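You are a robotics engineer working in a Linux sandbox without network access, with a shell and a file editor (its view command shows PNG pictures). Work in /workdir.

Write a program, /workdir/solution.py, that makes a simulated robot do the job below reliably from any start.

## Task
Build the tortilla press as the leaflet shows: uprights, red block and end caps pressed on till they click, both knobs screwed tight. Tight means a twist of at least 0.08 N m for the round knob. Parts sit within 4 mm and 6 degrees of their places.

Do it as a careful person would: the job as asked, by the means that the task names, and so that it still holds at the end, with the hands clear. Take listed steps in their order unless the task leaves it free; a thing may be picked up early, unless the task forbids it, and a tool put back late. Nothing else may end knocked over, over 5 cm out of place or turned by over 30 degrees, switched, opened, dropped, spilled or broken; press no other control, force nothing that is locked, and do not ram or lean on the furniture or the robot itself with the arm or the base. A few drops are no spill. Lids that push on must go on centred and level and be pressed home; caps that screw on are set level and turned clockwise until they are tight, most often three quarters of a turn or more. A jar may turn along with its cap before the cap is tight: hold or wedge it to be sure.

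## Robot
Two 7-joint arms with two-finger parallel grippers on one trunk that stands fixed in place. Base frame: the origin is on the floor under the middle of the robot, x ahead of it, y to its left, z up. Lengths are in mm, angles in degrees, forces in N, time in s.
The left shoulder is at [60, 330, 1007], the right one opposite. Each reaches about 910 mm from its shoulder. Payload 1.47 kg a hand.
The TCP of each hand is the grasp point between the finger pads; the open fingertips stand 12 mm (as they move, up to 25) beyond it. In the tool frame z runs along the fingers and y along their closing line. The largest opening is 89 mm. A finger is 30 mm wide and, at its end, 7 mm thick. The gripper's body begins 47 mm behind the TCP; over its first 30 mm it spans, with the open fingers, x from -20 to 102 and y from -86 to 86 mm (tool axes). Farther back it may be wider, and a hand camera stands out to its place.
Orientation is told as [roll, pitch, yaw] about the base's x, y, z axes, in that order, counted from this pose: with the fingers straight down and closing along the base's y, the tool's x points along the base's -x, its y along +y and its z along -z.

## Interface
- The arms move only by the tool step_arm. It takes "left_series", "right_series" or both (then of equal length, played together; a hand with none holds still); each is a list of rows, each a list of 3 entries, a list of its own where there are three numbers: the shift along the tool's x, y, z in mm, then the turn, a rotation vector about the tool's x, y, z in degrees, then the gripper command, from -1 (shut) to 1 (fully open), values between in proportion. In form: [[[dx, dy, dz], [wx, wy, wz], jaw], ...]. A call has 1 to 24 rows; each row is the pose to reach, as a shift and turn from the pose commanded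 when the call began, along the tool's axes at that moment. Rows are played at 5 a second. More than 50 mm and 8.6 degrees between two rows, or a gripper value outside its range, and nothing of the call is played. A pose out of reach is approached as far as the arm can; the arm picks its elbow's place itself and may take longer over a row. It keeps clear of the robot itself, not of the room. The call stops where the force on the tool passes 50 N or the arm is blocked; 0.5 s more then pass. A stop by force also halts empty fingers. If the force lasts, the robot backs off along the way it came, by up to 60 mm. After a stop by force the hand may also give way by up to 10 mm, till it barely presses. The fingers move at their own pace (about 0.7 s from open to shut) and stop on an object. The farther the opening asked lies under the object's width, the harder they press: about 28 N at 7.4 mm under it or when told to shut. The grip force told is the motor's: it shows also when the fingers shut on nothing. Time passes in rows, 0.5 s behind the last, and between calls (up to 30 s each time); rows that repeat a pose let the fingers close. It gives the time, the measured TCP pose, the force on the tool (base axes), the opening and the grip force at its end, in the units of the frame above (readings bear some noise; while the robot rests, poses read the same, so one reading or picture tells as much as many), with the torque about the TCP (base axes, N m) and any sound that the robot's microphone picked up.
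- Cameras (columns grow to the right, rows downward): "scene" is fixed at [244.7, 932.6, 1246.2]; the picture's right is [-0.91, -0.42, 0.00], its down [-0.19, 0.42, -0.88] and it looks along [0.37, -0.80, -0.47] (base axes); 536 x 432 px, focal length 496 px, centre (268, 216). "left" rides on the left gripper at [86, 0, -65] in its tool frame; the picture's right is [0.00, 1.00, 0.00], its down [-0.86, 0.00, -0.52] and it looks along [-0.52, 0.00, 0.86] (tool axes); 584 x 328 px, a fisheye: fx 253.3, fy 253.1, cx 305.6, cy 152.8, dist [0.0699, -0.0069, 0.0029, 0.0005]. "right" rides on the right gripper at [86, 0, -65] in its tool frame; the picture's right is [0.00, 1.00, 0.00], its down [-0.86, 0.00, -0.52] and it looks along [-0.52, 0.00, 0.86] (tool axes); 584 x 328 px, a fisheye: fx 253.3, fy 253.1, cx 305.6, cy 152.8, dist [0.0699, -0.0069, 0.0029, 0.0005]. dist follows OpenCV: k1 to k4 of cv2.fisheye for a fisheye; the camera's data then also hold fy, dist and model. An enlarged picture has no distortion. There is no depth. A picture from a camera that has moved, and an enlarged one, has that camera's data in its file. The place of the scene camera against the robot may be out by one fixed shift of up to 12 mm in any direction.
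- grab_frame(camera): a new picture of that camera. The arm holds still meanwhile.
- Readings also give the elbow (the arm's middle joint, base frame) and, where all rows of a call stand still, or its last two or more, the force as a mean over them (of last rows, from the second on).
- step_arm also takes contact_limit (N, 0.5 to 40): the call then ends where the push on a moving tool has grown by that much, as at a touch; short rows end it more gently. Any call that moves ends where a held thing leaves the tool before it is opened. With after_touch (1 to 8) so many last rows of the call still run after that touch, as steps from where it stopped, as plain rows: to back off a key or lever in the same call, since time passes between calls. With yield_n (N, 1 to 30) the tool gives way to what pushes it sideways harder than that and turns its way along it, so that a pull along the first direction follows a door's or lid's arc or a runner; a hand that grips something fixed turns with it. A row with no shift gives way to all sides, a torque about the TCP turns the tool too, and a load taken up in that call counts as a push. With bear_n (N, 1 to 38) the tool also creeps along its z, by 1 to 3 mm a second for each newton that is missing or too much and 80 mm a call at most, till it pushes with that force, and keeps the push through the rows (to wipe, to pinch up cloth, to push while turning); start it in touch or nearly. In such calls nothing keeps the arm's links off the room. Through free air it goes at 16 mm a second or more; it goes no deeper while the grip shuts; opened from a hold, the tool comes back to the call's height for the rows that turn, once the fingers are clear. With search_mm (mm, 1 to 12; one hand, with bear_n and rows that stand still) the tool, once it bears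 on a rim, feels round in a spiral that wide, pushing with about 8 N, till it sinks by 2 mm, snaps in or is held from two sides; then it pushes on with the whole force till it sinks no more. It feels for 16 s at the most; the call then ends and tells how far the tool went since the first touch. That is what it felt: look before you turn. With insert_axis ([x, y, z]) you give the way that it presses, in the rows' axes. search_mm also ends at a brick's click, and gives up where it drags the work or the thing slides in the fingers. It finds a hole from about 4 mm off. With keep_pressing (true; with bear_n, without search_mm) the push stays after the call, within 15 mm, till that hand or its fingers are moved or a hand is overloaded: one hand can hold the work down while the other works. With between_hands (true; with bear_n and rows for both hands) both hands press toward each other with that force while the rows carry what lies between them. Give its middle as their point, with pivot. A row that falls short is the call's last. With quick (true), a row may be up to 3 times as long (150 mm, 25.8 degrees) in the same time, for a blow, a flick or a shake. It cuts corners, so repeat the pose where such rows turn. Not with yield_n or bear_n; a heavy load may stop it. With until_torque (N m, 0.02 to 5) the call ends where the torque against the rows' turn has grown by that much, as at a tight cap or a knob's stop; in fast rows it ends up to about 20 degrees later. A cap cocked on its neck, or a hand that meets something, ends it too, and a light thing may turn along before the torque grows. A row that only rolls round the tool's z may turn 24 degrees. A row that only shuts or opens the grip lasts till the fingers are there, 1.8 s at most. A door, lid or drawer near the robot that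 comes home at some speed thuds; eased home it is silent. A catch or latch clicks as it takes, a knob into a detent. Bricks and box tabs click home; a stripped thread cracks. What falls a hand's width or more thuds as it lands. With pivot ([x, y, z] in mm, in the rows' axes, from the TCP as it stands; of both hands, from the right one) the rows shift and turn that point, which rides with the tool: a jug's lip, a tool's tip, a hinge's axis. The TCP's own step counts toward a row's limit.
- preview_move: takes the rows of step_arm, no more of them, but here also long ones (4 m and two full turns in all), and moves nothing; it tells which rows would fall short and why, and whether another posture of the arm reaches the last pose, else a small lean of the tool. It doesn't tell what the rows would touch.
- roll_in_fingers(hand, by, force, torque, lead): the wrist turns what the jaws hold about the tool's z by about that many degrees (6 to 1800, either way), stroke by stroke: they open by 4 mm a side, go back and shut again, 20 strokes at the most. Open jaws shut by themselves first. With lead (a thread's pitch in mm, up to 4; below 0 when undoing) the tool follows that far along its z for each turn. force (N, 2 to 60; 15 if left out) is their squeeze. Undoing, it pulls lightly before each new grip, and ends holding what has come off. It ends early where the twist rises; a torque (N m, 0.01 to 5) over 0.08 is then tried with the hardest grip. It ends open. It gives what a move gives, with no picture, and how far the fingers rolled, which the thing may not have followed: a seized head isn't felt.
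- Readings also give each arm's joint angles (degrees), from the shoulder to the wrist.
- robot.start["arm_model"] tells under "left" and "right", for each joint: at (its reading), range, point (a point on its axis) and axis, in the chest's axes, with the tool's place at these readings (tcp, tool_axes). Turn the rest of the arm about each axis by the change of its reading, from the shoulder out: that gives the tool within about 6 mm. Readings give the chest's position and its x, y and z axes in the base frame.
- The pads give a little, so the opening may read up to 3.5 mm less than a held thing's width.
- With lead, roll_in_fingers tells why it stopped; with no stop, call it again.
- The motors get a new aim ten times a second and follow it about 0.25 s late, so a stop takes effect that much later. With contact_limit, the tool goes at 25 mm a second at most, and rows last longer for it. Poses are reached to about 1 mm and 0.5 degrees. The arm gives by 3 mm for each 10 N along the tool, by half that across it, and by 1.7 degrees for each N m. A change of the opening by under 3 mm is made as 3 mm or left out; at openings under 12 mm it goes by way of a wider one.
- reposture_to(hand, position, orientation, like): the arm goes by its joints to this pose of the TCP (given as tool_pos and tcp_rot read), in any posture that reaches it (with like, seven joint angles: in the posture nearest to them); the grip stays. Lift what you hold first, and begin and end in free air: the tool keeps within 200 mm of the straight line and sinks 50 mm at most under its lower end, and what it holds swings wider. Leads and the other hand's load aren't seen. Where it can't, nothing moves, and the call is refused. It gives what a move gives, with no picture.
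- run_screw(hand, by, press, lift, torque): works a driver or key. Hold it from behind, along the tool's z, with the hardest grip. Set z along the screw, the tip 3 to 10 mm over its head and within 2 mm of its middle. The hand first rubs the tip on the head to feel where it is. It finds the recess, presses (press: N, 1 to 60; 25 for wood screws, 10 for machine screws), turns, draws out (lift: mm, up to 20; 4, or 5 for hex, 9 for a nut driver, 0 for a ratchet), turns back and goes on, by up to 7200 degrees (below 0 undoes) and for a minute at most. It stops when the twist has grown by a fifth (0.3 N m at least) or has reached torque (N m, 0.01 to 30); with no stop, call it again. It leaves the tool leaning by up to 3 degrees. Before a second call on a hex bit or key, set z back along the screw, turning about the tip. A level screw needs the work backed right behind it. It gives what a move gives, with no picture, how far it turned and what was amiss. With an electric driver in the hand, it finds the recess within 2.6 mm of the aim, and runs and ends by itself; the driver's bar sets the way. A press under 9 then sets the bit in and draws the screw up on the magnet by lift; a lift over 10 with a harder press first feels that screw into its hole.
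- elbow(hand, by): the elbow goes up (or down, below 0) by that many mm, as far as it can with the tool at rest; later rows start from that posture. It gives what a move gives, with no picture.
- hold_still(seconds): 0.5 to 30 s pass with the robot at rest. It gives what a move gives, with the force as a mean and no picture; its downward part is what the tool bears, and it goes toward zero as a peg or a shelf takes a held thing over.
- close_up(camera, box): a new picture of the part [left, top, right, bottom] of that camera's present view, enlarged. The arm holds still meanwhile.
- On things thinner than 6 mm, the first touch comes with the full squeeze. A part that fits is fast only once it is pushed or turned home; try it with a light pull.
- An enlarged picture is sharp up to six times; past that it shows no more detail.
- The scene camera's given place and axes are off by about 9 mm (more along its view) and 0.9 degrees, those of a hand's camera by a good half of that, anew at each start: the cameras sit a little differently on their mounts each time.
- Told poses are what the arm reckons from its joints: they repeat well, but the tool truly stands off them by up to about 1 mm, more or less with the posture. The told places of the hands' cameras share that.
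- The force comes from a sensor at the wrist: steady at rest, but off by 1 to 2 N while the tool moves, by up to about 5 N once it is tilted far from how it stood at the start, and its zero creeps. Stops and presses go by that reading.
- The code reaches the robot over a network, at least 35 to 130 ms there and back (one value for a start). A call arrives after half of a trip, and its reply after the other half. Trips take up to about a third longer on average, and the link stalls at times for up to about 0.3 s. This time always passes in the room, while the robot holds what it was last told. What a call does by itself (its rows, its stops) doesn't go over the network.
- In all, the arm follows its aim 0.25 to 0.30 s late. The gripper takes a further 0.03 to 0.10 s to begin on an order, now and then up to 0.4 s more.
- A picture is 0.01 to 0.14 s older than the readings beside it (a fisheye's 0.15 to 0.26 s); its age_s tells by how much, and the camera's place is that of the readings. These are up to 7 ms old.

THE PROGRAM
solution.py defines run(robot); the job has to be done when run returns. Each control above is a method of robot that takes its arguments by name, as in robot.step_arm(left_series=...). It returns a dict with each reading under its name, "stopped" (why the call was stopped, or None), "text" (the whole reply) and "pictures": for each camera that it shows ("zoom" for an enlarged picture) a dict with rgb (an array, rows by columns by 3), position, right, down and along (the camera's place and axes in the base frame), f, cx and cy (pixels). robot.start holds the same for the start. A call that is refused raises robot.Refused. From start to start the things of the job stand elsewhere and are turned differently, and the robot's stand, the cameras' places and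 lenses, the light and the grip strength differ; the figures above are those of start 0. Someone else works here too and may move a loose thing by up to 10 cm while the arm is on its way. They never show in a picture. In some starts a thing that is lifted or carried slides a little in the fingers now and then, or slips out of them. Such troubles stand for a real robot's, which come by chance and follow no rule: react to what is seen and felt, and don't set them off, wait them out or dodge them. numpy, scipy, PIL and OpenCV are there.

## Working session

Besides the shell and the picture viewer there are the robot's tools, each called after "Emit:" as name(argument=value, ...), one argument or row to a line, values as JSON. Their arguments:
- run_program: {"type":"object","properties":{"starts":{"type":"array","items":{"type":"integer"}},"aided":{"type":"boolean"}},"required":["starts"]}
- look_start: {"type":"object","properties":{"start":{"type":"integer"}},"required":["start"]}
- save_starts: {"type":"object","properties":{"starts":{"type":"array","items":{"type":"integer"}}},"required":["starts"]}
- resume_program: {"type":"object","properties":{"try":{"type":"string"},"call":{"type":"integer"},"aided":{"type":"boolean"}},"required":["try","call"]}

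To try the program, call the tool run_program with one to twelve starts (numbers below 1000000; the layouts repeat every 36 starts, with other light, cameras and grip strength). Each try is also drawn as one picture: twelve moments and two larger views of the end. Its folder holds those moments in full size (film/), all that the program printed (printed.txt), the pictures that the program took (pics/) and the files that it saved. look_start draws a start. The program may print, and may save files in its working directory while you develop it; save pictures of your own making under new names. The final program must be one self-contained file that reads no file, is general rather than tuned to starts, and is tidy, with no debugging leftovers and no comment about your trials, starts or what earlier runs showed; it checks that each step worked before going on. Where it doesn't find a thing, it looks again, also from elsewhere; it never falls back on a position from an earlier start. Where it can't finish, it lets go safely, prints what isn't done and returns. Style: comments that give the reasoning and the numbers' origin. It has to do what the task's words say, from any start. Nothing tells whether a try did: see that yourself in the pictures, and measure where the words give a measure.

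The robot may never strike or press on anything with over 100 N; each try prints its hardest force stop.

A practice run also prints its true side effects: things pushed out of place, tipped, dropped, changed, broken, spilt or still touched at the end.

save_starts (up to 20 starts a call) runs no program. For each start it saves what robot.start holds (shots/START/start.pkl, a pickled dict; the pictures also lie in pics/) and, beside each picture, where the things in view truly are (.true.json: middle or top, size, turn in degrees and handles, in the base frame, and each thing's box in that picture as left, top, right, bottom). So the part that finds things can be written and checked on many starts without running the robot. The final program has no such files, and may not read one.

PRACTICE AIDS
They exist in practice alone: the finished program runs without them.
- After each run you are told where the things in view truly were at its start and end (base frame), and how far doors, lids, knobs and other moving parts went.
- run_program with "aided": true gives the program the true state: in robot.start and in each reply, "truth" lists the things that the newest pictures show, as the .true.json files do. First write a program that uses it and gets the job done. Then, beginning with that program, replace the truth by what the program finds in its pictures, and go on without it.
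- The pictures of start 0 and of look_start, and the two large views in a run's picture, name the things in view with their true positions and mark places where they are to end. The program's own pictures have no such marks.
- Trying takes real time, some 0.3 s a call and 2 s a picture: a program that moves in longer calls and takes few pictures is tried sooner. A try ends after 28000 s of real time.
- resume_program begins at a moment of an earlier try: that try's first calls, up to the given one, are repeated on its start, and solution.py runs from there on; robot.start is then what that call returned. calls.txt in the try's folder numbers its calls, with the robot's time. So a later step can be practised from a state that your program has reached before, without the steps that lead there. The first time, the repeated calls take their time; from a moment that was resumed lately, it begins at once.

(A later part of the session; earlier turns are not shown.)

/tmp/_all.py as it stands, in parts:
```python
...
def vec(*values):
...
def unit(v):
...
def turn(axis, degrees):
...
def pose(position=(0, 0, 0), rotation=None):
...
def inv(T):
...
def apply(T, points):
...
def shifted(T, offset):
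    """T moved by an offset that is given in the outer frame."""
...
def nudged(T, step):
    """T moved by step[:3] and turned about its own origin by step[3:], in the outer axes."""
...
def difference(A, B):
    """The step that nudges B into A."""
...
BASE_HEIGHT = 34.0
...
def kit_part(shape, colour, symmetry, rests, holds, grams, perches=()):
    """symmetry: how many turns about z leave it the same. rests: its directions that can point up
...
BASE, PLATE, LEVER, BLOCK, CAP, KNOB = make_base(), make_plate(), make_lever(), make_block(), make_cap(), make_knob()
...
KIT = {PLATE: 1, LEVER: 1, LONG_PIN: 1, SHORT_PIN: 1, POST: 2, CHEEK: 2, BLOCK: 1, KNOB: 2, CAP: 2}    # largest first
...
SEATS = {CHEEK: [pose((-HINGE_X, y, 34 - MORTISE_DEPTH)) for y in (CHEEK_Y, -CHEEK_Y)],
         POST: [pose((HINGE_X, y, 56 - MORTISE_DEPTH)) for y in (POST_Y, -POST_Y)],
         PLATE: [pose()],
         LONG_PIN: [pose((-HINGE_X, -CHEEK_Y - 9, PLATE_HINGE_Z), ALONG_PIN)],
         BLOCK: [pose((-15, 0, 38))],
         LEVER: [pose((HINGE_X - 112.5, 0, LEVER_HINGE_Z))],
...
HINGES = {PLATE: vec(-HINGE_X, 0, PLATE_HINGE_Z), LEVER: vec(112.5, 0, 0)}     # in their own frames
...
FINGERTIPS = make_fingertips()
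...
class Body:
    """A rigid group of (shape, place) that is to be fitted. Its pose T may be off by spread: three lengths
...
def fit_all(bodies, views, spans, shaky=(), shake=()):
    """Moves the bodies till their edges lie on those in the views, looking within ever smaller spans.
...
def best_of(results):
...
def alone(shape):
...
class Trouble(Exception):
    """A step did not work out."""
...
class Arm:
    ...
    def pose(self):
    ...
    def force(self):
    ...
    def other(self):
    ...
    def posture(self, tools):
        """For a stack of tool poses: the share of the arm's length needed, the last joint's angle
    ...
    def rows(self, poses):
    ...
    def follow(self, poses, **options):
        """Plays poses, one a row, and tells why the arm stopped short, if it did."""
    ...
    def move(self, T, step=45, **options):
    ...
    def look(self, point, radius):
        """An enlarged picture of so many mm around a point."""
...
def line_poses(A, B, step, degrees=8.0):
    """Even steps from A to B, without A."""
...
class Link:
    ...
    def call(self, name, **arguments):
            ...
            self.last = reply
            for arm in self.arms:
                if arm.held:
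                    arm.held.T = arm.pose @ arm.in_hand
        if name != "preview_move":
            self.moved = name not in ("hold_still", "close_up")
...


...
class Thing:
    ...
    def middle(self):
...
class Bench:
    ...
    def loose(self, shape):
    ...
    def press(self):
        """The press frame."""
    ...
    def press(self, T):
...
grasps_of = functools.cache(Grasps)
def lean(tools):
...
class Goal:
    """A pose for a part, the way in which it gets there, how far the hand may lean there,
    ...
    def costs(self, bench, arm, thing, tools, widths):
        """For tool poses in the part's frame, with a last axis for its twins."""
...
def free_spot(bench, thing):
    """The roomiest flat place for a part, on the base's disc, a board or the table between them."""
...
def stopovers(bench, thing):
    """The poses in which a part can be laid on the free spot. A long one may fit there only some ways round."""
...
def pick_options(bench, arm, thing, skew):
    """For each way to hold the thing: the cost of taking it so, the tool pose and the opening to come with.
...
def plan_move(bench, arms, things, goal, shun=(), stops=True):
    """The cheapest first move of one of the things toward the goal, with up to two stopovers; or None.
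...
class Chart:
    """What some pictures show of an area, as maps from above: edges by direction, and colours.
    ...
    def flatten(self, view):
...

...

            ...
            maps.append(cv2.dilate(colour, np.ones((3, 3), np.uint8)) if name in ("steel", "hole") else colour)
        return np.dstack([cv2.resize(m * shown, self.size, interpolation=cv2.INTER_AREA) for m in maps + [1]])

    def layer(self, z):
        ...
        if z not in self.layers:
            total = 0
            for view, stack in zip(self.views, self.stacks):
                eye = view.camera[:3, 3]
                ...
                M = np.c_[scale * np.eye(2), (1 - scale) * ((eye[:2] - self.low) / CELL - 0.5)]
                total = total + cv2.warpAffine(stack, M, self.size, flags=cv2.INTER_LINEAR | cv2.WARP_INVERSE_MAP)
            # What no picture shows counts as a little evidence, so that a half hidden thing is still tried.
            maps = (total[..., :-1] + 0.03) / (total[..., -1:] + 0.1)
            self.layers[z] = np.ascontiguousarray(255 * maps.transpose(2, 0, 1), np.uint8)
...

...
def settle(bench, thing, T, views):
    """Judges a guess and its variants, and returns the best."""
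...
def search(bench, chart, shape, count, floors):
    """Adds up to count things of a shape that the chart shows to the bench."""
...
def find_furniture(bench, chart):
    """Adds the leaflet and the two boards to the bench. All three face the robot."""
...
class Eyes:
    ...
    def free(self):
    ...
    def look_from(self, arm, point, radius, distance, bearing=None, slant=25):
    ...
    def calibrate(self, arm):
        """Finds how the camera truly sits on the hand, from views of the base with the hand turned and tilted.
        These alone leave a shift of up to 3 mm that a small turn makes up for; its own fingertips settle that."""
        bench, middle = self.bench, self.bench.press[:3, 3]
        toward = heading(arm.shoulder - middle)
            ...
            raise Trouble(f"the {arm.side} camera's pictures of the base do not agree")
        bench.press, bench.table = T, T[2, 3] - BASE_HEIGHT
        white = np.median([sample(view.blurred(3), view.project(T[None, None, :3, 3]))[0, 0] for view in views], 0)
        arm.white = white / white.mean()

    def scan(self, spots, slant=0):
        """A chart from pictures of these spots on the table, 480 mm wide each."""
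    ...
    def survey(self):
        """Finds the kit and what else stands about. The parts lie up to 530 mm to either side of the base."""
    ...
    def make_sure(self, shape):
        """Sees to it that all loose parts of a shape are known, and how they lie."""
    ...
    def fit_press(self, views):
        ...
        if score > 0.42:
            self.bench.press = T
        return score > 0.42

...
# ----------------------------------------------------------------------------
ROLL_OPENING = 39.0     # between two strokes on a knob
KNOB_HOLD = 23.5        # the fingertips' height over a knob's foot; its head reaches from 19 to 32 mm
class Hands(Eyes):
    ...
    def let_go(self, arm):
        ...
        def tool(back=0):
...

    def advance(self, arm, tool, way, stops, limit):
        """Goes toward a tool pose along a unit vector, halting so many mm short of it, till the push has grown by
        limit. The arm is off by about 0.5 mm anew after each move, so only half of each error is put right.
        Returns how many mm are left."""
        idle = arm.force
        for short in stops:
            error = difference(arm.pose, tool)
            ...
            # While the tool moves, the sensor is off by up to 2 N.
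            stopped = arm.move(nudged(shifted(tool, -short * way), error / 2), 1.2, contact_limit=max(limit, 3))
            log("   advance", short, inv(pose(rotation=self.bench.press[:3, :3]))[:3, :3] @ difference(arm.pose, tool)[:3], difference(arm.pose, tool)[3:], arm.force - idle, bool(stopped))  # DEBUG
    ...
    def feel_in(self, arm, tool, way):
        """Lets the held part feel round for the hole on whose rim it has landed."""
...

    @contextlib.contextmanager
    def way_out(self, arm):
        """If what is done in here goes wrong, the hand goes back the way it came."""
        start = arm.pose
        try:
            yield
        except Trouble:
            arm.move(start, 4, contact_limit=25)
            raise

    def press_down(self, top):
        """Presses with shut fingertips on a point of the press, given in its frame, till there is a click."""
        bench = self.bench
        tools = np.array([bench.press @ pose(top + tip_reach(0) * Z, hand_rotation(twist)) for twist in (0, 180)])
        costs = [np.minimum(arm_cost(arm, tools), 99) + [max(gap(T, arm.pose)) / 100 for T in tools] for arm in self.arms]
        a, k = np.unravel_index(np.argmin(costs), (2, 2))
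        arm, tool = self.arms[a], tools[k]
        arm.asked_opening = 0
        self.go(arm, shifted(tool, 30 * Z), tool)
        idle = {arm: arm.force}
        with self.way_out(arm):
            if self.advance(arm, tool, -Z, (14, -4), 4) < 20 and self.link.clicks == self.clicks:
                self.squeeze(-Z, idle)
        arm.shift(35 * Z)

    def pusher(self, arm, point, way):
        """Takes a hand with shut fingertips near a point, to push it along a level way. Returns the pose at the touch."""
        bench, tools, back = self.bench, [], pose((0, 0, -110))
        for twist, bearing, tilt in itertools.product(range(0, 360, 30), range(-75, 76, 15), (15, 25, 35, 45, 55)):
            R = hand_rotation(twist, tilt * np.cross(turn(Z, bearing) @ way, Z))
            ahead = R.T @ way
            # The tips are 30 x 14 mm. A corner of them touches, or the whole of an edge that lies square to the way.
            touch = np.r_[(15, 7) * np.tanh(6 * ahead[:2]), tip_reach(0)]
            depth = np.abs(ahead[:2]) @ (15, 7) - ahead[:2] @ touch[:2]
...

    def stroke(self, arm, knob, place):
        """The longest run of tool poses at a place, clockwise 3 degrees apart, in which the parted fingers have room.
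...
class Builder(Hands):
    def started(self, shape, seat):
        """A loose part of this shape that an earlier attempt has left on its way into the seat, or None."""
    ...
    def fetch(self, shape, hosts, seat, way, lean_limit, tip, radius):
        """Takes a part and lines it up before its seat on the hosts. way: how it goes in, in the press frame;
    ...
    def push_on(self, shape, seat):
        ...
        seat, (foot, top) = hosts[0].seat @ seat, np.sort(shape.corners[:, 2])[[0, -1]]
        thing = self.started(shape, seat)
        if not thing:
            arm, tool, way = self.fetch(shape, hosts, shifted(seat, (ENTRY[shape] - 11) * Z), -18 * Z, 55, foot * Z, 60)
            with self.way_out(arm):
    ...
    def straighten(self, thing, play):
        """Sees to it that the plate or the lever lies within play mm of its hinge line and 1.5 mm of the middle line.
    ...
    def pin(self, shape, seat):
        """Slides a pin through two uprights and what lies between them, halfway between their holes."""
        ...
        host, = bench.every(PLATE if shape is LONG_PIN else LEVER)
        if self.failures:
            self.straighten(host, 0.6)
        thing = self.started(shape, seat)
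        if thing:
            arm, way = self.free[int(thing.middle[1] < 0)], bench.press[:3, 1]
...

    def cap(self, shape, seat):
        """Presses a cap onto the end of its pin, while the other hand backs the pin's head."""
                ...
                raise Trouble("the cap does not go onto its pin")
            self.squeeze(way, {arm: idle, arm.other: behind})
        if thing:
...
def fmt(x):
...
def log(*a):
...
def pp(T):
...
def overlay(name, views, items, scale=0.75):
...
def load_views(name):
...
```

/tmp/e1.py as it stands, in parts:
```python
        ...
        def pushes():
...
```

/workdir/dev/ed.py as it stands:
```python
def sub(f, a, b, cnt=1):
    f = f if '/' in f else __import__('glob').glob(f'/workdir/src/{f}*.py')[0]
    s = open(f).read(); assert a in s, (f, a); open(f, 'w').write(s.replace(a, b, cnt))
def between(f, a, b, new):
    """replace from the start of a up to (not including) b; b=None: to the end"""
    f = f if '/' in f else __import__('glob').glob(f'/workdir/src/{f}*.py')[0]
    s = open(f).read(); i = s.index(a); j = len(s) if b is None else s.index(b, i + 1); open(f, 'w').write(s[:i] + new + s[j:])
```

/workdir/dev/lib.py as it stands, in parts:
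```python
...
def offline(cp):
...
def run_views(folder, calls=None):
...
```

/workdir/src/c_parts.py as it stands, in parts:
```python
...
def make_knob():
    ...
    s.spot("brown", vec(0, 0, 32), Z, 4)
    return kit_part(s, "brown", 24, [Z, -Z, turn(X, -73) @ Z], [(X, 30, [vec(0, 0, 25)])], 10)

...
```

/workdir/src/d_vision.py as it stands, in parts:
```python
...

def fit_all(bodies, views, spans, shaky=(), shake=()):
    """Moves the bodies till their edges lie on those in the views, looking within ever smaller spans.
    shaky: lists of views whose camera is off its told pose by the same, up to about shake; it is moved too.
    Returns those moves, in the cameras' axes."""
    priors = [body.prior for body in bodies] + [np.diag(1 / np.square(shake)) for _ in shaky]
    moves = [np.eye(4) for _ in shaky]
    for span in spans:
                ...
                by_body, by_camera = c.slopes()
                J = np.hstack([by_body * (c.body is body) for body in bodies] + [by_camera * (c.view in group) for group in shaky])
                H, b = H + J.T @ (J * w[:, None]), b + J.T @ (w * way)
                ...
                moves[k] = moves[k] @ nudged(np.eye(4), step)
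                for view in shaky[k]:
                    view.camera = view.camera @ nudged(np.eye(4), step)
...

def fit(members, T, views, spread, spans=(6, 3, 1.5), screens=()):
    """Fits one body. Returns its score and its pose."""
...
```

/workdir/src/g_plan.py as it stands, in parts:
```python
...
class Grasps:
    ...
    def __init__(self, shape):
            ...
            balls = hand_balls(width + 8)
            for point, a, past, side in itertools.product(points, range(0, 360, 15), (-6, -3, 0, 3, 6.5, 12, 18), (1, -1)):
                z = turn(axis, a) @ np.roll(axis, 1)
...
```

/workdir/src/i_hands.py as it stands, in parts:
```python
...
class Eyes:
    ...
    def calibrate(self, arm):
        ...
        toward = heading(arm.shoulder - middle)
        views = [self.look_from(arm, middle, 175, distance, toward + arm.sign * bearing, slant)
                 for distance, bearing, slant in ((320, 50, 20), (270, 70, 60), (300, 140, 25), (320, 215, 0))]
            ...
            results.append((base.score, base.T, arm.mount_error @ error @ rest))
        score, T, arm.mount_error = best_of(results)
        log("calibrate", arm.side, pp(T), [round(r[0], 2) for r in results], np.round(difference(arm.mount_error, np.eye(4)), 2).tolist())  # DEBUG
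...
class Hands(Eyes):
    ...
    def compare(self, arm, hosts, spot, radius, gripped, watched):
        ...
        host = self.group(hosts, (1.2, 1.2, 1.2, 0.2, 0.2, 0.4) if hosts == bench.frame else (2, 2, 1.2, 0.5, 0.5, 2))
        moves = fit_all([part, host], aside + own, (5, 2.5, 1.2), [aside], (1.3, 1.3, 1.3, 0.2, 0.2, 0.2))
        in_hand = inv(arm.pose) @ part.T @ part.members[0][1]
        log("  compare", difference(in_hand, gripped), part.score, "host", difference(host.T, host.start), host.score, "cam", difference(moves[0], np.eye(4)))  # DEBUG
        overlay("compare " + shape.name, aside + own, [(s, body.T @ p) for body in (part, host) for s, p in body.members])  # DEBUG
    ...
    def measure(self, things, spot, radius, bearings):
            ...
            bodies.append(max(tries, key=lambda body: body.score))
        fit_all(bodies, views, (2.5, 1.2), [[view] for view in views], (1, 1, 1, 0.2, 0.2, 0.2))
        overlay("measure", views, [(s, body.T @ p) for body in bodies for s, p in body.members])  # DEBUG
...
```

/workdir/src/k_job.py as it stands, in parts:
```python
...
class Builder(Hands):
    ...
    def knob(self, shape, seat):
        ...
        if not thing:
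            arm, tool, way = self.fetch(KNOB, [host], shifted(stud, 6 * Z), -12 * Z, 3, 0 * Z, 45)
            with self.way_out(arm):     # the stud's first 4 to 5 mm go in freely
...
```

View /tmp/m.jpg

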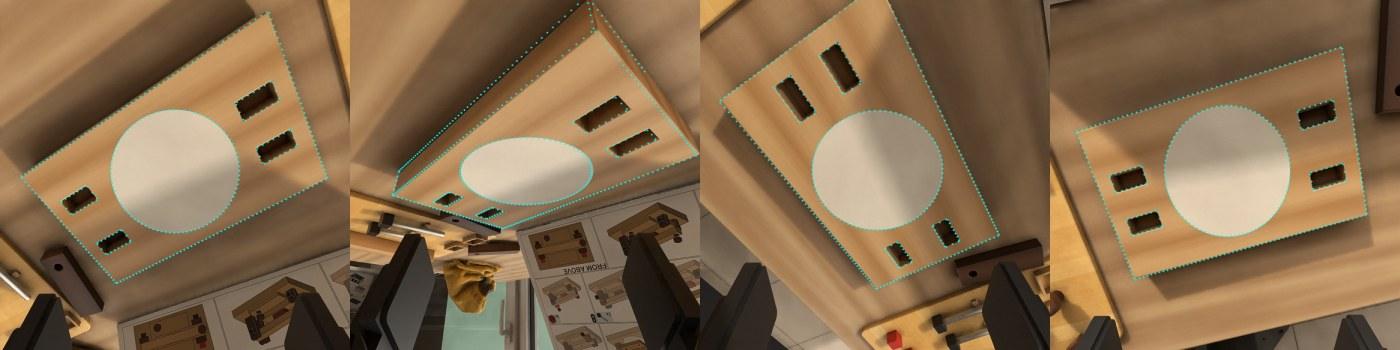

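```bash
cd /workdir && cat > dev/t_cal.py <<'E'
exec(open('/workdir/dev/lib.py').read())
import json
def cal_views(folder, side):
    V=run_views(folder,range(0,64)); vs=[v for v in V.values() if v.arm.side==side]
    k=[i for i,v in enumerate(vs) if abs(v.focal-398)<12 and i>=5][0]
    vs=vs[k-4:k+1]
    for v in vs: v.camera=v.told
    vs[-1].hands=[]
    return vs
folder='runs/027_start11'
vs=cal_views(folder,'right'); T0=pose((548,-128,774),turn(Z,91))
for name,spread,rounds in (('loose',(20,20,10,.1,.1,5),1),('loose3',(20,20,10,.1,.1,5),3),('tight',(1,1,1,.1,.1,.3),1),('tight3',(1,1,1,.1,.1,.3),3)):
    c=[copy.copy(v) for v in vs]; base=Body(alone(BASE),T0,spread); E=np.eye(4)
    tips=Body(alone(FINGERTIPS),c[-1].tool,(.2,.2,.2,.1,.1,.1),views=c[-1:])
    for r in range(rounds):
        E=E@fit_all([base],c[:-1],(20,10,5,2.5,1.5) if r==0 else (8,5,2.5,1.5),[c],(5,5,12,1,1,1))[0]
        print(name,pp(base.T),round(base.score,2),np.round(difference(E,np.eye(4)),2))
    E=E@fit_all([base,tips],c[:-1],(4,2.5,1.5),[c],(3,3,3,1,1,1))[0]
    print('   +tips',pp(base.T),round(base.score,2),round(tips.score,2),np.round(difference(E,np.eye(4)),2))
for v in c[:-1]:
    b=Body(alone(BASE),base.T,(5,5,5,1,1,1)); fit_all([b],[v],(6,3,1.5)); print(fmt(difference(b.T,base.T)),round(b.score,2))
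E
python3 dev/t_cal.py; grep -h "^#2[4-9] \|^#3[0-9] " runs/027_start11/calls_log.txt | grep -v preview | cut -c1-170
```

```text
loose [549.1 -130.3 778.1][-0.2 0.1 91.1] 0.81 [-4.850e+00  1.950e+00 -1.605e+01  1.000e-02  7.600e-01  1.800e-01]
   +tips [549.3 -130 778][0 0.2 92.1] 0.78 0.68 [ -5.91   3.15 -15.1    0.24   1.17  -0.8 ]
loose3 [549.1 -130.3 778.1][-0.2 0.1 91.1] 0.81 [-4.850e+00  1.950e+00 -1.605e+01  1.000e-02  7.600e-01  1.800e-01]
loose3 [549.1 -130.3 778.2][-0.2 0.1 91.1] 0.81 [ -5.14   2.08 -16.07   0.03   0.82   0.13]
loose3 [549.1 -130.3 778.2][-0.2 0.1 91.1] 0.81 [ -5.17   2.09 -16.07   0.03   0.83   0.12]
   +tips [549.4 -130 778][0 0.2 92.1] 0.78 0.69 [ -5.96   3.03 -15.12   0.22   1.19  -0.84]
tight [549.2 -130.4 777.3][-0.2 0.2 90.9] 0.81 [ -4.55   0.86 -15.38  -0.1    0.69   0.31]
   +tips [549.4 -130.2 777][0 0.2 91.5] 0.78 0.67 [ -4.22   1.73 -14.27   0.09   0.8   -0.34]
tight3 [549.2 -130.4 777.3][-0.2 0.2 90.9] 0.81 [ -4.55   0.86 -15.38  -0.1    0.69   0.31]
tight3 [549.2 -130.4 777.3][-0.2 0.2 90.9] 0.81 [ -4.75   0.91 -15.38  -0.1    0.73   0.29]
tight3 [549.2 -130.4 777.3][-0.2 0.2 90.9] 0.81 [ -4.76   0.91 -15.39  -0.1    0.73   0.29]
   +tips [549.4 -130.2 776.9][0 0.2 91.5] 0.78 0.67 [ -4.14   1.63 -14.2    0.08   0.78  -0.32]
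[-0.1 -0.3 -0.2 0 0.1 0] 0.93
[0.8 1.5 0.5 -0.2 0.1 -0.1] 0.83
[0.1 0.4 -0.3 0 -0.7 0.1] 0.94
[-0.1 0.1 -0.4 -0.4 0 0] 0.94
#25 t=34.3 step_arm {'right_series': 12} r p=[527.9, -116.9, 1010.9] r=[-0.1, 0.0, -29.7] F=[0.3, 0.0, -0.3] M=[0.01, 0.04, 0.0] o=88.9 g=0.0 q=[139, -23, -102, 100, -24,
#26 t=35.4 hold_still {'seconds': 0.5}
#27 t=35.4 close_up {'camera': 'right', 'box': [173, 98, 438, 114]}
#29 t=38.3 step_arm {'right_series': 9} r p=[457.9, -38.5, 895.9] r=[0.1, -30.1, -45.2] F=[0.4, 0.2, 0.4] M=[0.0, 0.06, -0.03] o=88.9 g=0.1 q=[166, -27, -110, 116, -58, 7
#30 t=39.5 hold_still {'seconds': 0.5}
#31 t=39.5 close_up {'camera': 'right', 'box': [156, 139, 454, 155]}
#33 t=43.2 step_arm {'right_series': 14} r p=[569.4, -93.3, 980.9] r=[0.0, 0.2, -120.1] F=[0.3, 0.0, 0.4] M=[0.0, 0.04, 0.0] o=88.9 g=0.1 q=[155, -32, -115, 91, -29, 76, 
#34 t=44.3 hold_still {'seconds': 0.5}
#35 t=44.3 close_up {'camera': 'right', 'box': [167, 120, 442, 136]}
#37 t=47.9 step_arm {'right_series': 13} r p=[483.9, -111.8, 1010.3] r=[-0.3, 14.9, 164.9] F=[0.8, 0.1, -0.2] M=[-0.01, 0.11, 0.0] o=88.9 g=0.0 q=[144, 18, -119, 122, 8, 
#38 t=49.0 hold_still {'seconds': 0.5}
#39 t=49.0 close_up {'camera': 'right', 'box': [170, 77, 441, 93]}
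```

```bash
cd /workdir && cat > /tmp/t.py <<'E'
exec(open('/workdir/dev/t_cal.py').read().split("for name,spread")[0])
c=[copy.copy(v) for v in vs]; base=Body(alone(BASE),T0,(20,20,10,.1,.1,5))
fit_all([base],c[:-1],(20,10,5,2.5,1.5),[c],(5,5,12,1,1,1))
v=c[-1]; ims=[]
for spans in ((4,2.5,1.5),(8,4,2.5,1.5)):
    tips=Body(alone(FINGERTIPS),v.tool,(3,3,3,.01,.01,.01),axes=v.tool[:3,:3]); fit_all([tips],[v],spans); print(difference(inv(v.tool)@tips.T,np.eye(4)).round(2),tips.score)
overlay('/tmp/m.jpg',[v],[(FINGERTIPS,v.tool)],1.4)
E
python3 /tmp/t.py
```

```text
[ 0.44 -1.85 -3.67  0.   -0.   -0.  ] 0.8745477848385614
[ 0.46 -1.84 -3.67  0.   -0.   -0.  ] 0.8743211442145588
```

View /tmp/m.jpg

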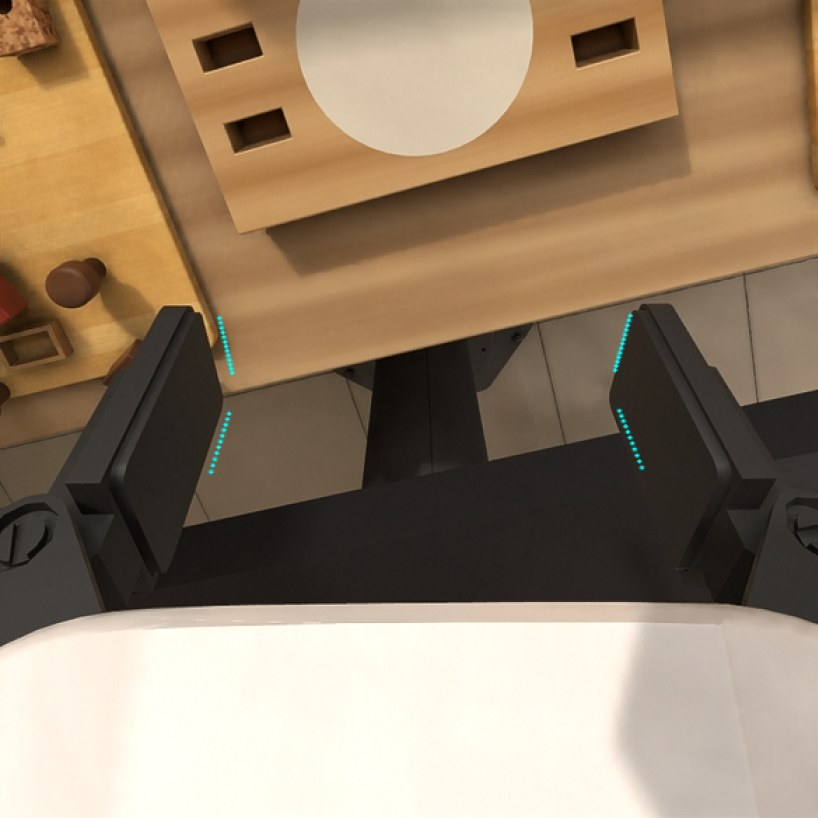

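```bash
cd /workdir && cat > /tmp/e.py <<'E'
import sys; sys.path.insert(0,'/workdir/dev')
from ed import *
sub('d', '''def fit_all(bodies, views, spans, shaky=(), shake=()):''', '''def fit_all(bodies, views, spans, shaky=()):''')
sub('d', '''    shaky: lists of views whose camera is off its told pose by the same, up to about shake; it is moved too.
    Returns those moves, in the cameras' axes."""
    priors = [body.prior for body in bodies] + [np.diag(1 / np.square(shake)) for _ in shaky]
''', '''    shaky: pairs of some views and a spread by which their camera may be off its told pose, the same in all of them;
    it is moved too. Returns those moves, in the cameras' axes."""
    priors = [body.prior for body in bodies] + [np.diag(1 / np.square(spread)) for _, spread in shaky]
''')
sub('d', "(c.view in group) for group in shaky])", "(c.view in group) for group, _ in shaky])")
sub('d', "for view in shaky[k]:", "for view in shaky[k][0]:")
sub('d', '''def fit(members''', '''def each_shaky(views, mm=1.0):
    """An arm stands about 1 mm and 0.2 degrees off its told pose, differently in each posture."""
    return [([view], (mm, mm, mm, 0.2, 0.2, 0.2)) for view in views]


def fit(members''')
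sub('i', "[aside], (1.3, 1.3, 1.3, 0.2, 0.2, 0.2))", "each_shaky(aside, 1.3))")
sub('i', "[[view] for view in views], (1, 1, 1, 0.2, 0.2, 0.2))", "each_shaky(views))")
sub('i', '''"cam", difference(moves[0], np.eye(4)))''', '''"cam", [difference(T, np.eye(4)) for T in moves])''')
between('i', '''        views = [self.look_from(arm, middle, 175''', '''        score, T, arm.mount_error = best_of(results)''', '''        views, near = [], []
        for distance, bearing, slant in ((320, 50, 20), (270, 70, 60), (300, 140, 25), (320, 215, 0)):
            views.append(self.look_from(arm, middle, 175, distance, toward + arm.sign * bearing, slant))
            if bearing < 90:    # facing away from the robot, the black fingers have something light behind them
                near.append(arm.look(arm.pose[:3, 3], 68))
                near[-1].hands = []
        results = []
        for half_turn in (0, 180):      # its ends differ only in the spacing of the mortises
            base = Body(alone(BASE), bench.press @ pose(rotation=turn(Z, half_turn)), (20, 20, 10, 0.1, 0.1, 5))
            far, close = ([copy.copy(view) for view in group] for group in (views, near))
            tips = [Body(alone(FINGERTIPS), view.tool, (0.2, 0.2, 0.2, 0.1, 0.1, 0.1), views=[view]) for view in close]
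            mount = [(far + close, (5, 5, 12, 1, 1, 1))]
            error = fit_all([base], far, (20, 10, 5, 2.5), mount)[0]
            rest = fit_all([base, *tips], far, (9, 5, 2.5, 1.5), mount + each_shaky(far, 0.6))[0]
            log("  tips", [t.score for t in tips], np.round(difference(rest, np.eye(4)), 2).tolist())  # DEBUG
            results.append((base.score, base.T, arm.mount_error @ error @ rest))
''')
E
python3 /tmp/e.py; cat > /tmp/t.py <<'E'
exec(open('/workdir/dev/t_cal.py').read().split("folder='runs")[0])
for s,T0 in ((11,(548,-128,91)),(3,(578,80,-6)),(1,(544,-99,149)),(8,(649,-14,37)),(10,(556,14,-50)),(12,(606,17,-177))):
  for side in ('left','right'):
    vs=cal_views(f'runs/027_start{s}',side); far,close=vs[:-1],vs[-1:]
    base=Body(alone(BASE),pose((T0[0]+3,T0[1]-3,779),turn(Z,T0[2])),(20,20,10,.1,.1,5))
    tips = [Body(alone(FINGERTIPS), view.tool, (0.2, 0.2, 0.2, 0.1, 0.1, 0.1), views=[view]) for view in close]
    mount = [(far + close, (5, 5, 12, 1, 1, 1))]
    error = fit_all([base], far, (20, 10, 5, 2.5), mount)[0]
    mv = fit_all([base, *tips], far, (9, 5, 2.5, 1.5), mount + each_shaky(far, 0.6))
    print(s,side,fmt(difference(base.T,pose((*T0[:2],774),turn(Z,T0[2])))),round(base.score,2),round(tips[0].score,2),fmt(difference(error@mv[0],np.eye(4))),'| shake',fmt(np.abs([difference(m,np.eye(4)) for m in mv[1:]]).max(0)))
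E
python3 /tmp/t.py
```

```text
11 left [-0.1 -0.7 0.3 0 0 -0.3] 0.91 0.93 [1.5 1.7 1.6 -0.1 -0.4 -0.1] | shake [0.1 0.2 0.2 0 0.1 0]
11 right [1.2 -1.3 1 0 0 -0.3] 0.91 0.87 [-1.5 0.3 -12.9 0 0.2 0.3] | shake [0.4 0.4 0.3 0.1 0.2 0.1]
3 left [0 0.3 -1.9 -0.1 0 0.3] 0.91 0.99 [-1.6 -1.2 -13 -0.1 0.2 -0.3] | shake [0.4 0.6 0.5 0.1 0.1 0.1]
3 right [0.2 -0.4 1.2 0 -0.1 0.3] 0.91 0.97 [0 3.6 0.3 -0.3 0.3 -0.4] | shake [0.1 0.2 0.3 0.1 0 0]
1 left [-0.2 0.1 0.5 0 0 -0.5] 0.88 0.88 [2 2 4.8 0 -0.1 0.2] | shake [0.1 0.2 0.2 0 0.1 0]
1 right [0.3 0.2 1.2 0 -0.1 -0.3] 0.91 0.76 [2.5 -4.3 4.8 0.1 0.1 -0.5] | shake [0 0.3 0.3 0.1 0 0.1]
8 left [1.1 -0.6 0 0.1 0 -0.1] 0.93 0.99 [-1.2 5.2 2.6 0.4 -0.5 0.1] | shake [0.2 0.3 0.3 0.1 0.1 0]
8 right [0.5 -0.4 0.8 0.1 0 -0.1] 0.93 0.99 [-2.7 6.1 4.3 0.5 0.2 -0.5] | shake [0.2 0.1 0.1 0 0 0.1]
10 left [1.5 0.5 -0.7 0 0 0] 0.9 0.99 [0.8 0.7 -12.2 -0.2 0.3 0] | shake [0.2 0.3 0.8 0.1 0 0.1]
10 right [0.2 -0.4 1.6 0 0 0.2] 0.93 0.86 [2 -3.8 -5.7 0.3 -0.3 -0.3] | shake [0.1 0.1 0.2 0 0 0.1]
12 left [0.2 -0.4 0.3 0 0 0.1] 0.93 0.99 [-0.5 4 3.2 0.1 0 -0.2] | shake [0.3 0.2 0.3 0 0 0.1]
12 right [0.4 0.1 1.6 0 -0.1 0.1] 0.92 0.99 [4.1 -3.1 -5.5 -0.3 0 0.4] | shake [0.2 0.2 0.2 0.1 0.1 0.1]
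```

```bash
cd /workdir && cat > /tmp/e.py <<'E'
import sys; sys.path.insert(0,'/workdir/dev')
from ed import *
# memory
sub('h', "return np.dstack([cv2.resize(m * shown, self.size, interpolation=cv2.INTER_AREA) for m in maps + [1]])",
 "return np.dstack([np.uint8(255 * cv2.resize(m * shown, self.size, interpolation=cv2.INTER_AREA) + 0.5) for m in maps + [1]])")
sub('h', '''            total = 0
''', '''            total = np.zeros(self.stacks[0].shape, np.uint16)
''')
sub('h', "total = total + cv2.warpAffine(", "total += cv2.warpAffine(")
sub('h', "maps = (total[..., :-1] + 0.03) / (total[..., -1:] + 0.1)", "maps = np.float32(total[..., :-1] + 8) / np.float32(total[..., -1:] + 26)")
# both arms' idea of the base; make sure of everything first
sub('i', '''        bench.press, bench.table = T, T[2, 3] - BASE_HEIGHT
        white''', '''        bench.press = T
        white''')
sub('i', '''        arm.white = white / white.mean()
''', '''        arm.white = white / white.mean()
        return T
''')
sub('i', "its own fingertips settle that.", "its own fingertips settle that.\n        Returns the base's pose.")
sub('k', '''        for arm in self.arms:
            self.calibrate(arm)
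        self.survey()
''', '''        left, right = (self.calibrate(arm) for arm in self.arms)
        self.bench.press = nudged(left, difference(right, left) / 2)
        self.bench.table = self.bench.press[2, 3] - BASE_HEIGHT
        self.survey()
        for shape in KIT:   # a part that is taken to lie elsewhere might be run into, or have another laid on it
            with contextlib.suppress(Trouble):
                self.make_sure(shape)
''')
# a way out that does not drag; easing off
between('i', '''    @contextlib.contextmanager
    def way_out(''', '''    def press_down(''', '''    @contextlib.contextmanager
    def way_out(self, arm):
        """If what is done in here goes wrong, the hand goes back the way it came.
        A part that sticks is left where it is, or it would drag the press along."""
        start, idle = arm.pose, arm.force
        try:
            yield
        except Trouble:
            self.ease({arm: idle})
            back = unit((start - arm.pose)[:3, 3])
            for T in line_poses(arm.pose, start, 9):
                arm.move(T, 4)
                if arm.held and (idle - arm.force) @ back > 3 + 5 * back[2]:
                    self.ease({arm: idle})
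                    self.let_go(arm)
                    break
            raise

    def step(self, hands, shifts):
        """Shifts the hands together. The second row lets the forces settle."""
        self.link.call("step_arm", **{hand.side + "_series": hand.rows([shifted(hand.pose, shift)] * 2)
                                      for hand, shift in zip(hands, shifts)})

    def ease(self, idle):
        """Takes the load off the hands; idle holds the force that each reads when free.
        Two hands have to ease off together, or the one would shove the press."""
        for _ in range(8):
            forces = np.array([hand.force - free for hand, free in idle.items()])
            if np.linalg.norm(forces, axis=1).max() > 3:
                self.step(idle, 1.3 * SIDE_GIVE * forces)
                log("   ease", [hand.force - free for hand, free in idle.items()])  # DEBUG

''')
between('i', '''    @contextlib.contextmanager
    def backing(''', '''    def stroke(''', '''    @contextlib.contextmanager
    def backing(self, arm, point, way):
        """Meanwhile the other hand's fingertips hold a point of the press against this hand's push along a way.
        Gives the forces that the hands read when free."""
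        other, arm.busy = arm.other, True
        tool = self.pusher(other, point, -way)
        idle = {arm: arm.force, other: other.force}
        try:
            self.advance(other, tool, -way, (7, -3), 2.5)
            yield idle
        finally:
            self.ease(idle)
            other.follow([shifted(other.pose, 14 * way) @ pose((0, 0, -back)) for back in (0, 40, 80)])
            arm.busy = False

    def squeeze(self, way, idle):
        """Pushes along a way in small steps till there is a click. idle: for the hand that pushes,
        and for one that holds against it, the force that it reads when free. Under load an arm strays aside,
        which would cock the part and shove the press, so each step yields to the sideways force."""
        ways = np.array([way, -way][:len(idle)])
        for _ in range(26):
            forces = np.array([hand.force - free for hand, free in idle.items()])
            push, *holds = pushes = -(forces * ways).sum(1)
            log("   squeeze", forces, [hand.pose[:3, 3] for hand in idle], self.link.clicks - self.clicks)  # DEBUG
            if self.link.clicks > self.clicks or push > 40:      # push fits take up to about 35 N
                break
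            # Holding with 2 N more keeps a pin's head on its upright.
            lengths = vec(1.5, *(np.clip(GIVE * (push + 2 - hold) + 1.5 * (push > 3), -2, 3) for hold in holds))
            self.step(idle, lengths[:, None] * ways + np.clip(SIDE_GIVE * (forces + pushes[:, None] * ways), -1.2, 1.2))
        self.ease(idle)

''')
sub('i', '''ROLL_OPENING = 39.0 ''', '''GIVE, SIDE_GIVE = 0.4, 0.15     # mm by which an arm gives for each N, along a push and across it
ROLL_OPENING = 39.0 ''')
sub('k', '''        idle = arm.force
        with self.way_out(arm), self.backing(arm, apply(pin.T, -16 * Z), way) as behind:''', '''        with self.way_out(arm), self.backing(arm, apply(pin.T, -16 * Z), way) as idle:''')
sub('k', "self.squeeze(way, {arm: idle, arm.other: behind})", "self.squeeze(way, idle)")
sub('i', '''    def advance(self, arm, tool, way, stops, limit):''', '''    def advance(self, arm, tool, way, stops, limit, jolt=0):''')
sub('i', '''limit. The arm is off by about 0.5 mm anew after each move, so only half of each error is put right.
        Returns how many mm are left."""''', '''limit, or by jolt more while it moves. The arm is off by about 0.5 mm anew after each move,
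        so only half of each error is put right. Returns how many mm are left."""''')
sub('i', "contact_limit=max(limit, 3))", "contact_limit=max(limit + jolt, 3))")
between('k', '''        thing = self.started(shape, seat)
        if thing:
            arm, way = self.free''', '''    def cap(''', '''        thing, way = self.started(shape, seat), bench.press[:3, 1]
        if thing:   # it is in the first hole already, so fingertips will do
            arm = self.free[int(thing.middle[1] < 0)]
            left = (apply(bench.press @ seat, 0 * Z) - thing.T[:3, 3]) @ way
            tool = shifted(self.pusher(arm, apply(thing.T, -16 * Z), way), left * way)
        else:
            aim = shifted(seat, 0.5 * (apply(host.seat, HINGES[host.shape]) - seat[:3, 3]) * X)
            arm, tool, way = self.fetch(shape, bench.frame, aim, (length + 7) * Y, 20, length * Z, 80)
            left = length
        stops = np.r_[left + 4, left + 1.5, np.arange(left - 4, 3, -9.5), -1]
        with self.way_out(arm):
            # Pushed at one end, the whole press slides at about 4 N. More takes the other hand behind it.
            left = self.advance(arm, tool, way, stops, 3, 3)
            if left > 3:
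                arm.shift(-1.5 * way, 2)
                with self.backing(arm, apply(bench.press, (seat[0, 3], 85, -9)), way) as idle:
                    for _ in range(3):
                        if left > 3 and not thing:
                            left = self.feel_in(arm, tool, way)
                            self.ease(idle)
                        if left > 3:
                            left = self.advance(arm, tool, way, stops[stops < left - 1], 9)
            if left > 3:
                raise Trouble(f"the {shape.name} does not go through")
        if thing:
            arm.move(shifted(arm.pose, -12 * way) @ pose((0, 0, -30)))
        self.mount(thing or self.let_go(arm), seat)

''')
sub('k', '''        if self.failures:
            self.straighten(host, 0.6)
        thing, way = self.started(shape, seat), bench.press[:3, 1]
''', '''        thing, way = self.started(shape, seat), bench.press[:3, 1]
        if self.failures and not thing:
            self.straighten(host, 0.6)
''')
E
python3 /tmp/e.py && python3 dev/build.py && cat > /tmp/t.py <<'E'
exec(open('/workdir/dev/lib.py').read())
import resource
views,d=load_views(SURVEYS[7]); bench=Bench(); bench.table=740
b=Thing(BASE,d['press']); b.seat=np.eye(4); bench.things.append(b)
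c=d['press'][:3,3]; t0=time.time()
chart=Chart(views[5:9]+views[13:17],c-(310,680,0),c+(460,680,0),760)
find_furniture(bench,chart)
for shape,count in KIT.items(): search(bench,chart,shape,count,740+vec(0,5,10))
print([(t.shape.name,round(getattr(t,'quality',0),2)) for t in bench.things], time.time()-t0, resource.getrusage(0).ru_maxrss/1e3,'MB', len(chart.layers))
E
python3 /tmp/t.py | tail -1
cat > /tmp/t2.py <<'E'
exec(open('/workdir/dev/lib.py').read())
link,bench=offline(sorted(glob.glob('runs/027_start1/cp_*'))[-1])
k,=bench.loose(KNOB); print(pp(k.T))
goal=Goal(bench.press@shifted(SEATS[KNOB][1],6*Z),-12*Z,3,0*Z); g=grasps_of(KNOB); print(g.tools.shape)
for arm in link.arms:
    c,tools,_,_=pick_options(bench,arm,k,(0,0)); ok=np.isfinite(c); print(arm.side,'pick',sorted(set(np.round(lean(tools[ok])))), c.min())
print(free_spot(bench,k))
for p in stopovers(bench,k)[:4]:
    for arm in link.arms:
        c=p.costs(bench,arm,k,g.tools,g.widths).min(1); ok=np.isfinite(c); print(pp(p.T),arm.side,sorted(set(np.round(np.degrees(np.arccos(np.clip(-g.tools[ok,0,2,2],-1,1)))).astype(int).tolist())))
E
python3 /tmp/t2.py
```

```text
2625 lines
[('base', 0), ('plate board', 0), ('lever board', 0), ('leaflet', 0), ('plate', np.float64(0.74)), ('lever', np.float64(0.8)), ('long pin', np.float64(0.72)), ('short pin', np.float64(0.73)), ('post', np.float64(0.87)), ('post', np.float64(0.8)), ('cheek', np.float64(0.79)), ('cheek', np.float64(0.74)), ('block', np.float64(0.71)), ('knob', np.float64(0.8)), ('knob', np.float64(0.78)), ('cap', np.float64(0.91)), ('cap', np.float64(0.9))] 52.89051413536072 436.228 MB 26
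[752.7 150.4 772.4][-179.7 0.3 -158.6]
(238, 24, 4, 4)
left pick [np.float64(15.0)] 3.8194718815936186
right pick [] inf
[505.25272597 141.89471166 751.22330781]
[505.3 141.9 751.2][0 0 0] left [0, 15, 30, 45, 60]
[505.3 141.9 751.2][0 0 0] right [0, 15, 30, 45, 60]
[505.3 141.9 783.2][180 0 180] left [165, 180]
[505.3 141.9 783.2][180 0 180] right [165, 180]
[505.3 157.2 760.6][73 0 0] left [60, 75, 90, 105, 120]
[505.3 157.2 760.6][73 0 0] right [60, 75, 90]
[497.6 155.1 760.6][73 0 30] left [60, 75, 90, 105, 120]
[497.6 155.1 760.6][73 0 30] right [60, 75, 90, 105, 120]
```

```bash
cd /workdir && cat > /tmp/e.py <<'E'
import sys; sys.path.insert(0,'/workdir/dev')
from ed import *
sub('c', '''    return kit_part(s, "brown", 24, [Z, -Z, turn(X, -73) @ Z], [(X, 30, [vec(0, 0, 25)])], 10)''',
'''    # Held with a corner of the pads, it can be taken and laid down by a hand that leans far.
    holds = [(X, width, [vec(0, y, z) for y in (0, -9, 9)]) for width, z in ((30, 25), (18, 7))]
    return kit_part(s, "brown", 24, [Z, -Z, turn(X, -73) @ Z], holds, 10)''')
sub('g', '''            for point, a, past, side in itertools.product(points, range(0, 360, 15), (-6, -3, 0, 3, 6.5, 12, 18), (1, -1)):''',
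'''            sides = (1,) if shape is KNOB else (1, -1)      # a knob's twins hold the other side already
            for point, a, past, side in itertools.product(points, range(0, 360, 15), (-6, -3, 0, 3, 6.5, 12, 18), sides):''')
sub('k', "-12 * Z, 3, 0 * Z, 45)", "-12 * Z, 32, 0 * Z, 45)")
E
python3 /tmp/e.py; sed -i 's/-12\*Z,3,/-12*Z,32,/' /tmp/t2.py; cat >> /tmp/t2.py <<'E'
for _ in range(3):
    t0=time.time(); plan=plan_move(bench,link.arms,[k],goal)
    print(plan and (plan.arm.side,round(plan.cost,1),pp(k.T@plan.tool),plan.width,plan.goal is goal,pp(plan.goal.T),lean(plan.goal.T@inv(plan.in_hand)).round()),time.time()-t0)
    if not plan or plan.goal is goal: break
    k.T=plan.goal.T
E
python3 /tmp/t2.py | sed 's/np.float64//g'
```

```text
[752.7 150.4 772.4][-179.7 0.3 -158.6]
(362, 24, 4, 4)
left pick [(15.0), (30.0), (45.0)] 2.7687259951588072
right pick [] inf
[505.25272597 141.89471166 751.22330781]
[505.3 141.9 751.2][0 0 0] left [0, 15, 30, 45, 60]
[505.3 141.9 751.2][0 0 0] right [0, 15, 30, 45, 60]
[505.3 141.9 783.2][180 0 180] left [135, 150, 165, 180]
[505.3 141.9 783.2][180 0 180] right [135, 150, 165, 180]
[505.3 157.2 760.6][73 0 0] left [45, 60, 75, 90, 105, 120]
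[505.3 157.2 760.6][73 0 0] right [45, 60, 75, 90]
[497.6 155.1 760.6][73 0 30] left [60, 75, 90, 105, 120]
[497.6 155.1 760.6][73 0 30] right [60, 75, 90, 105, 120]
None 21.071617364883423
```

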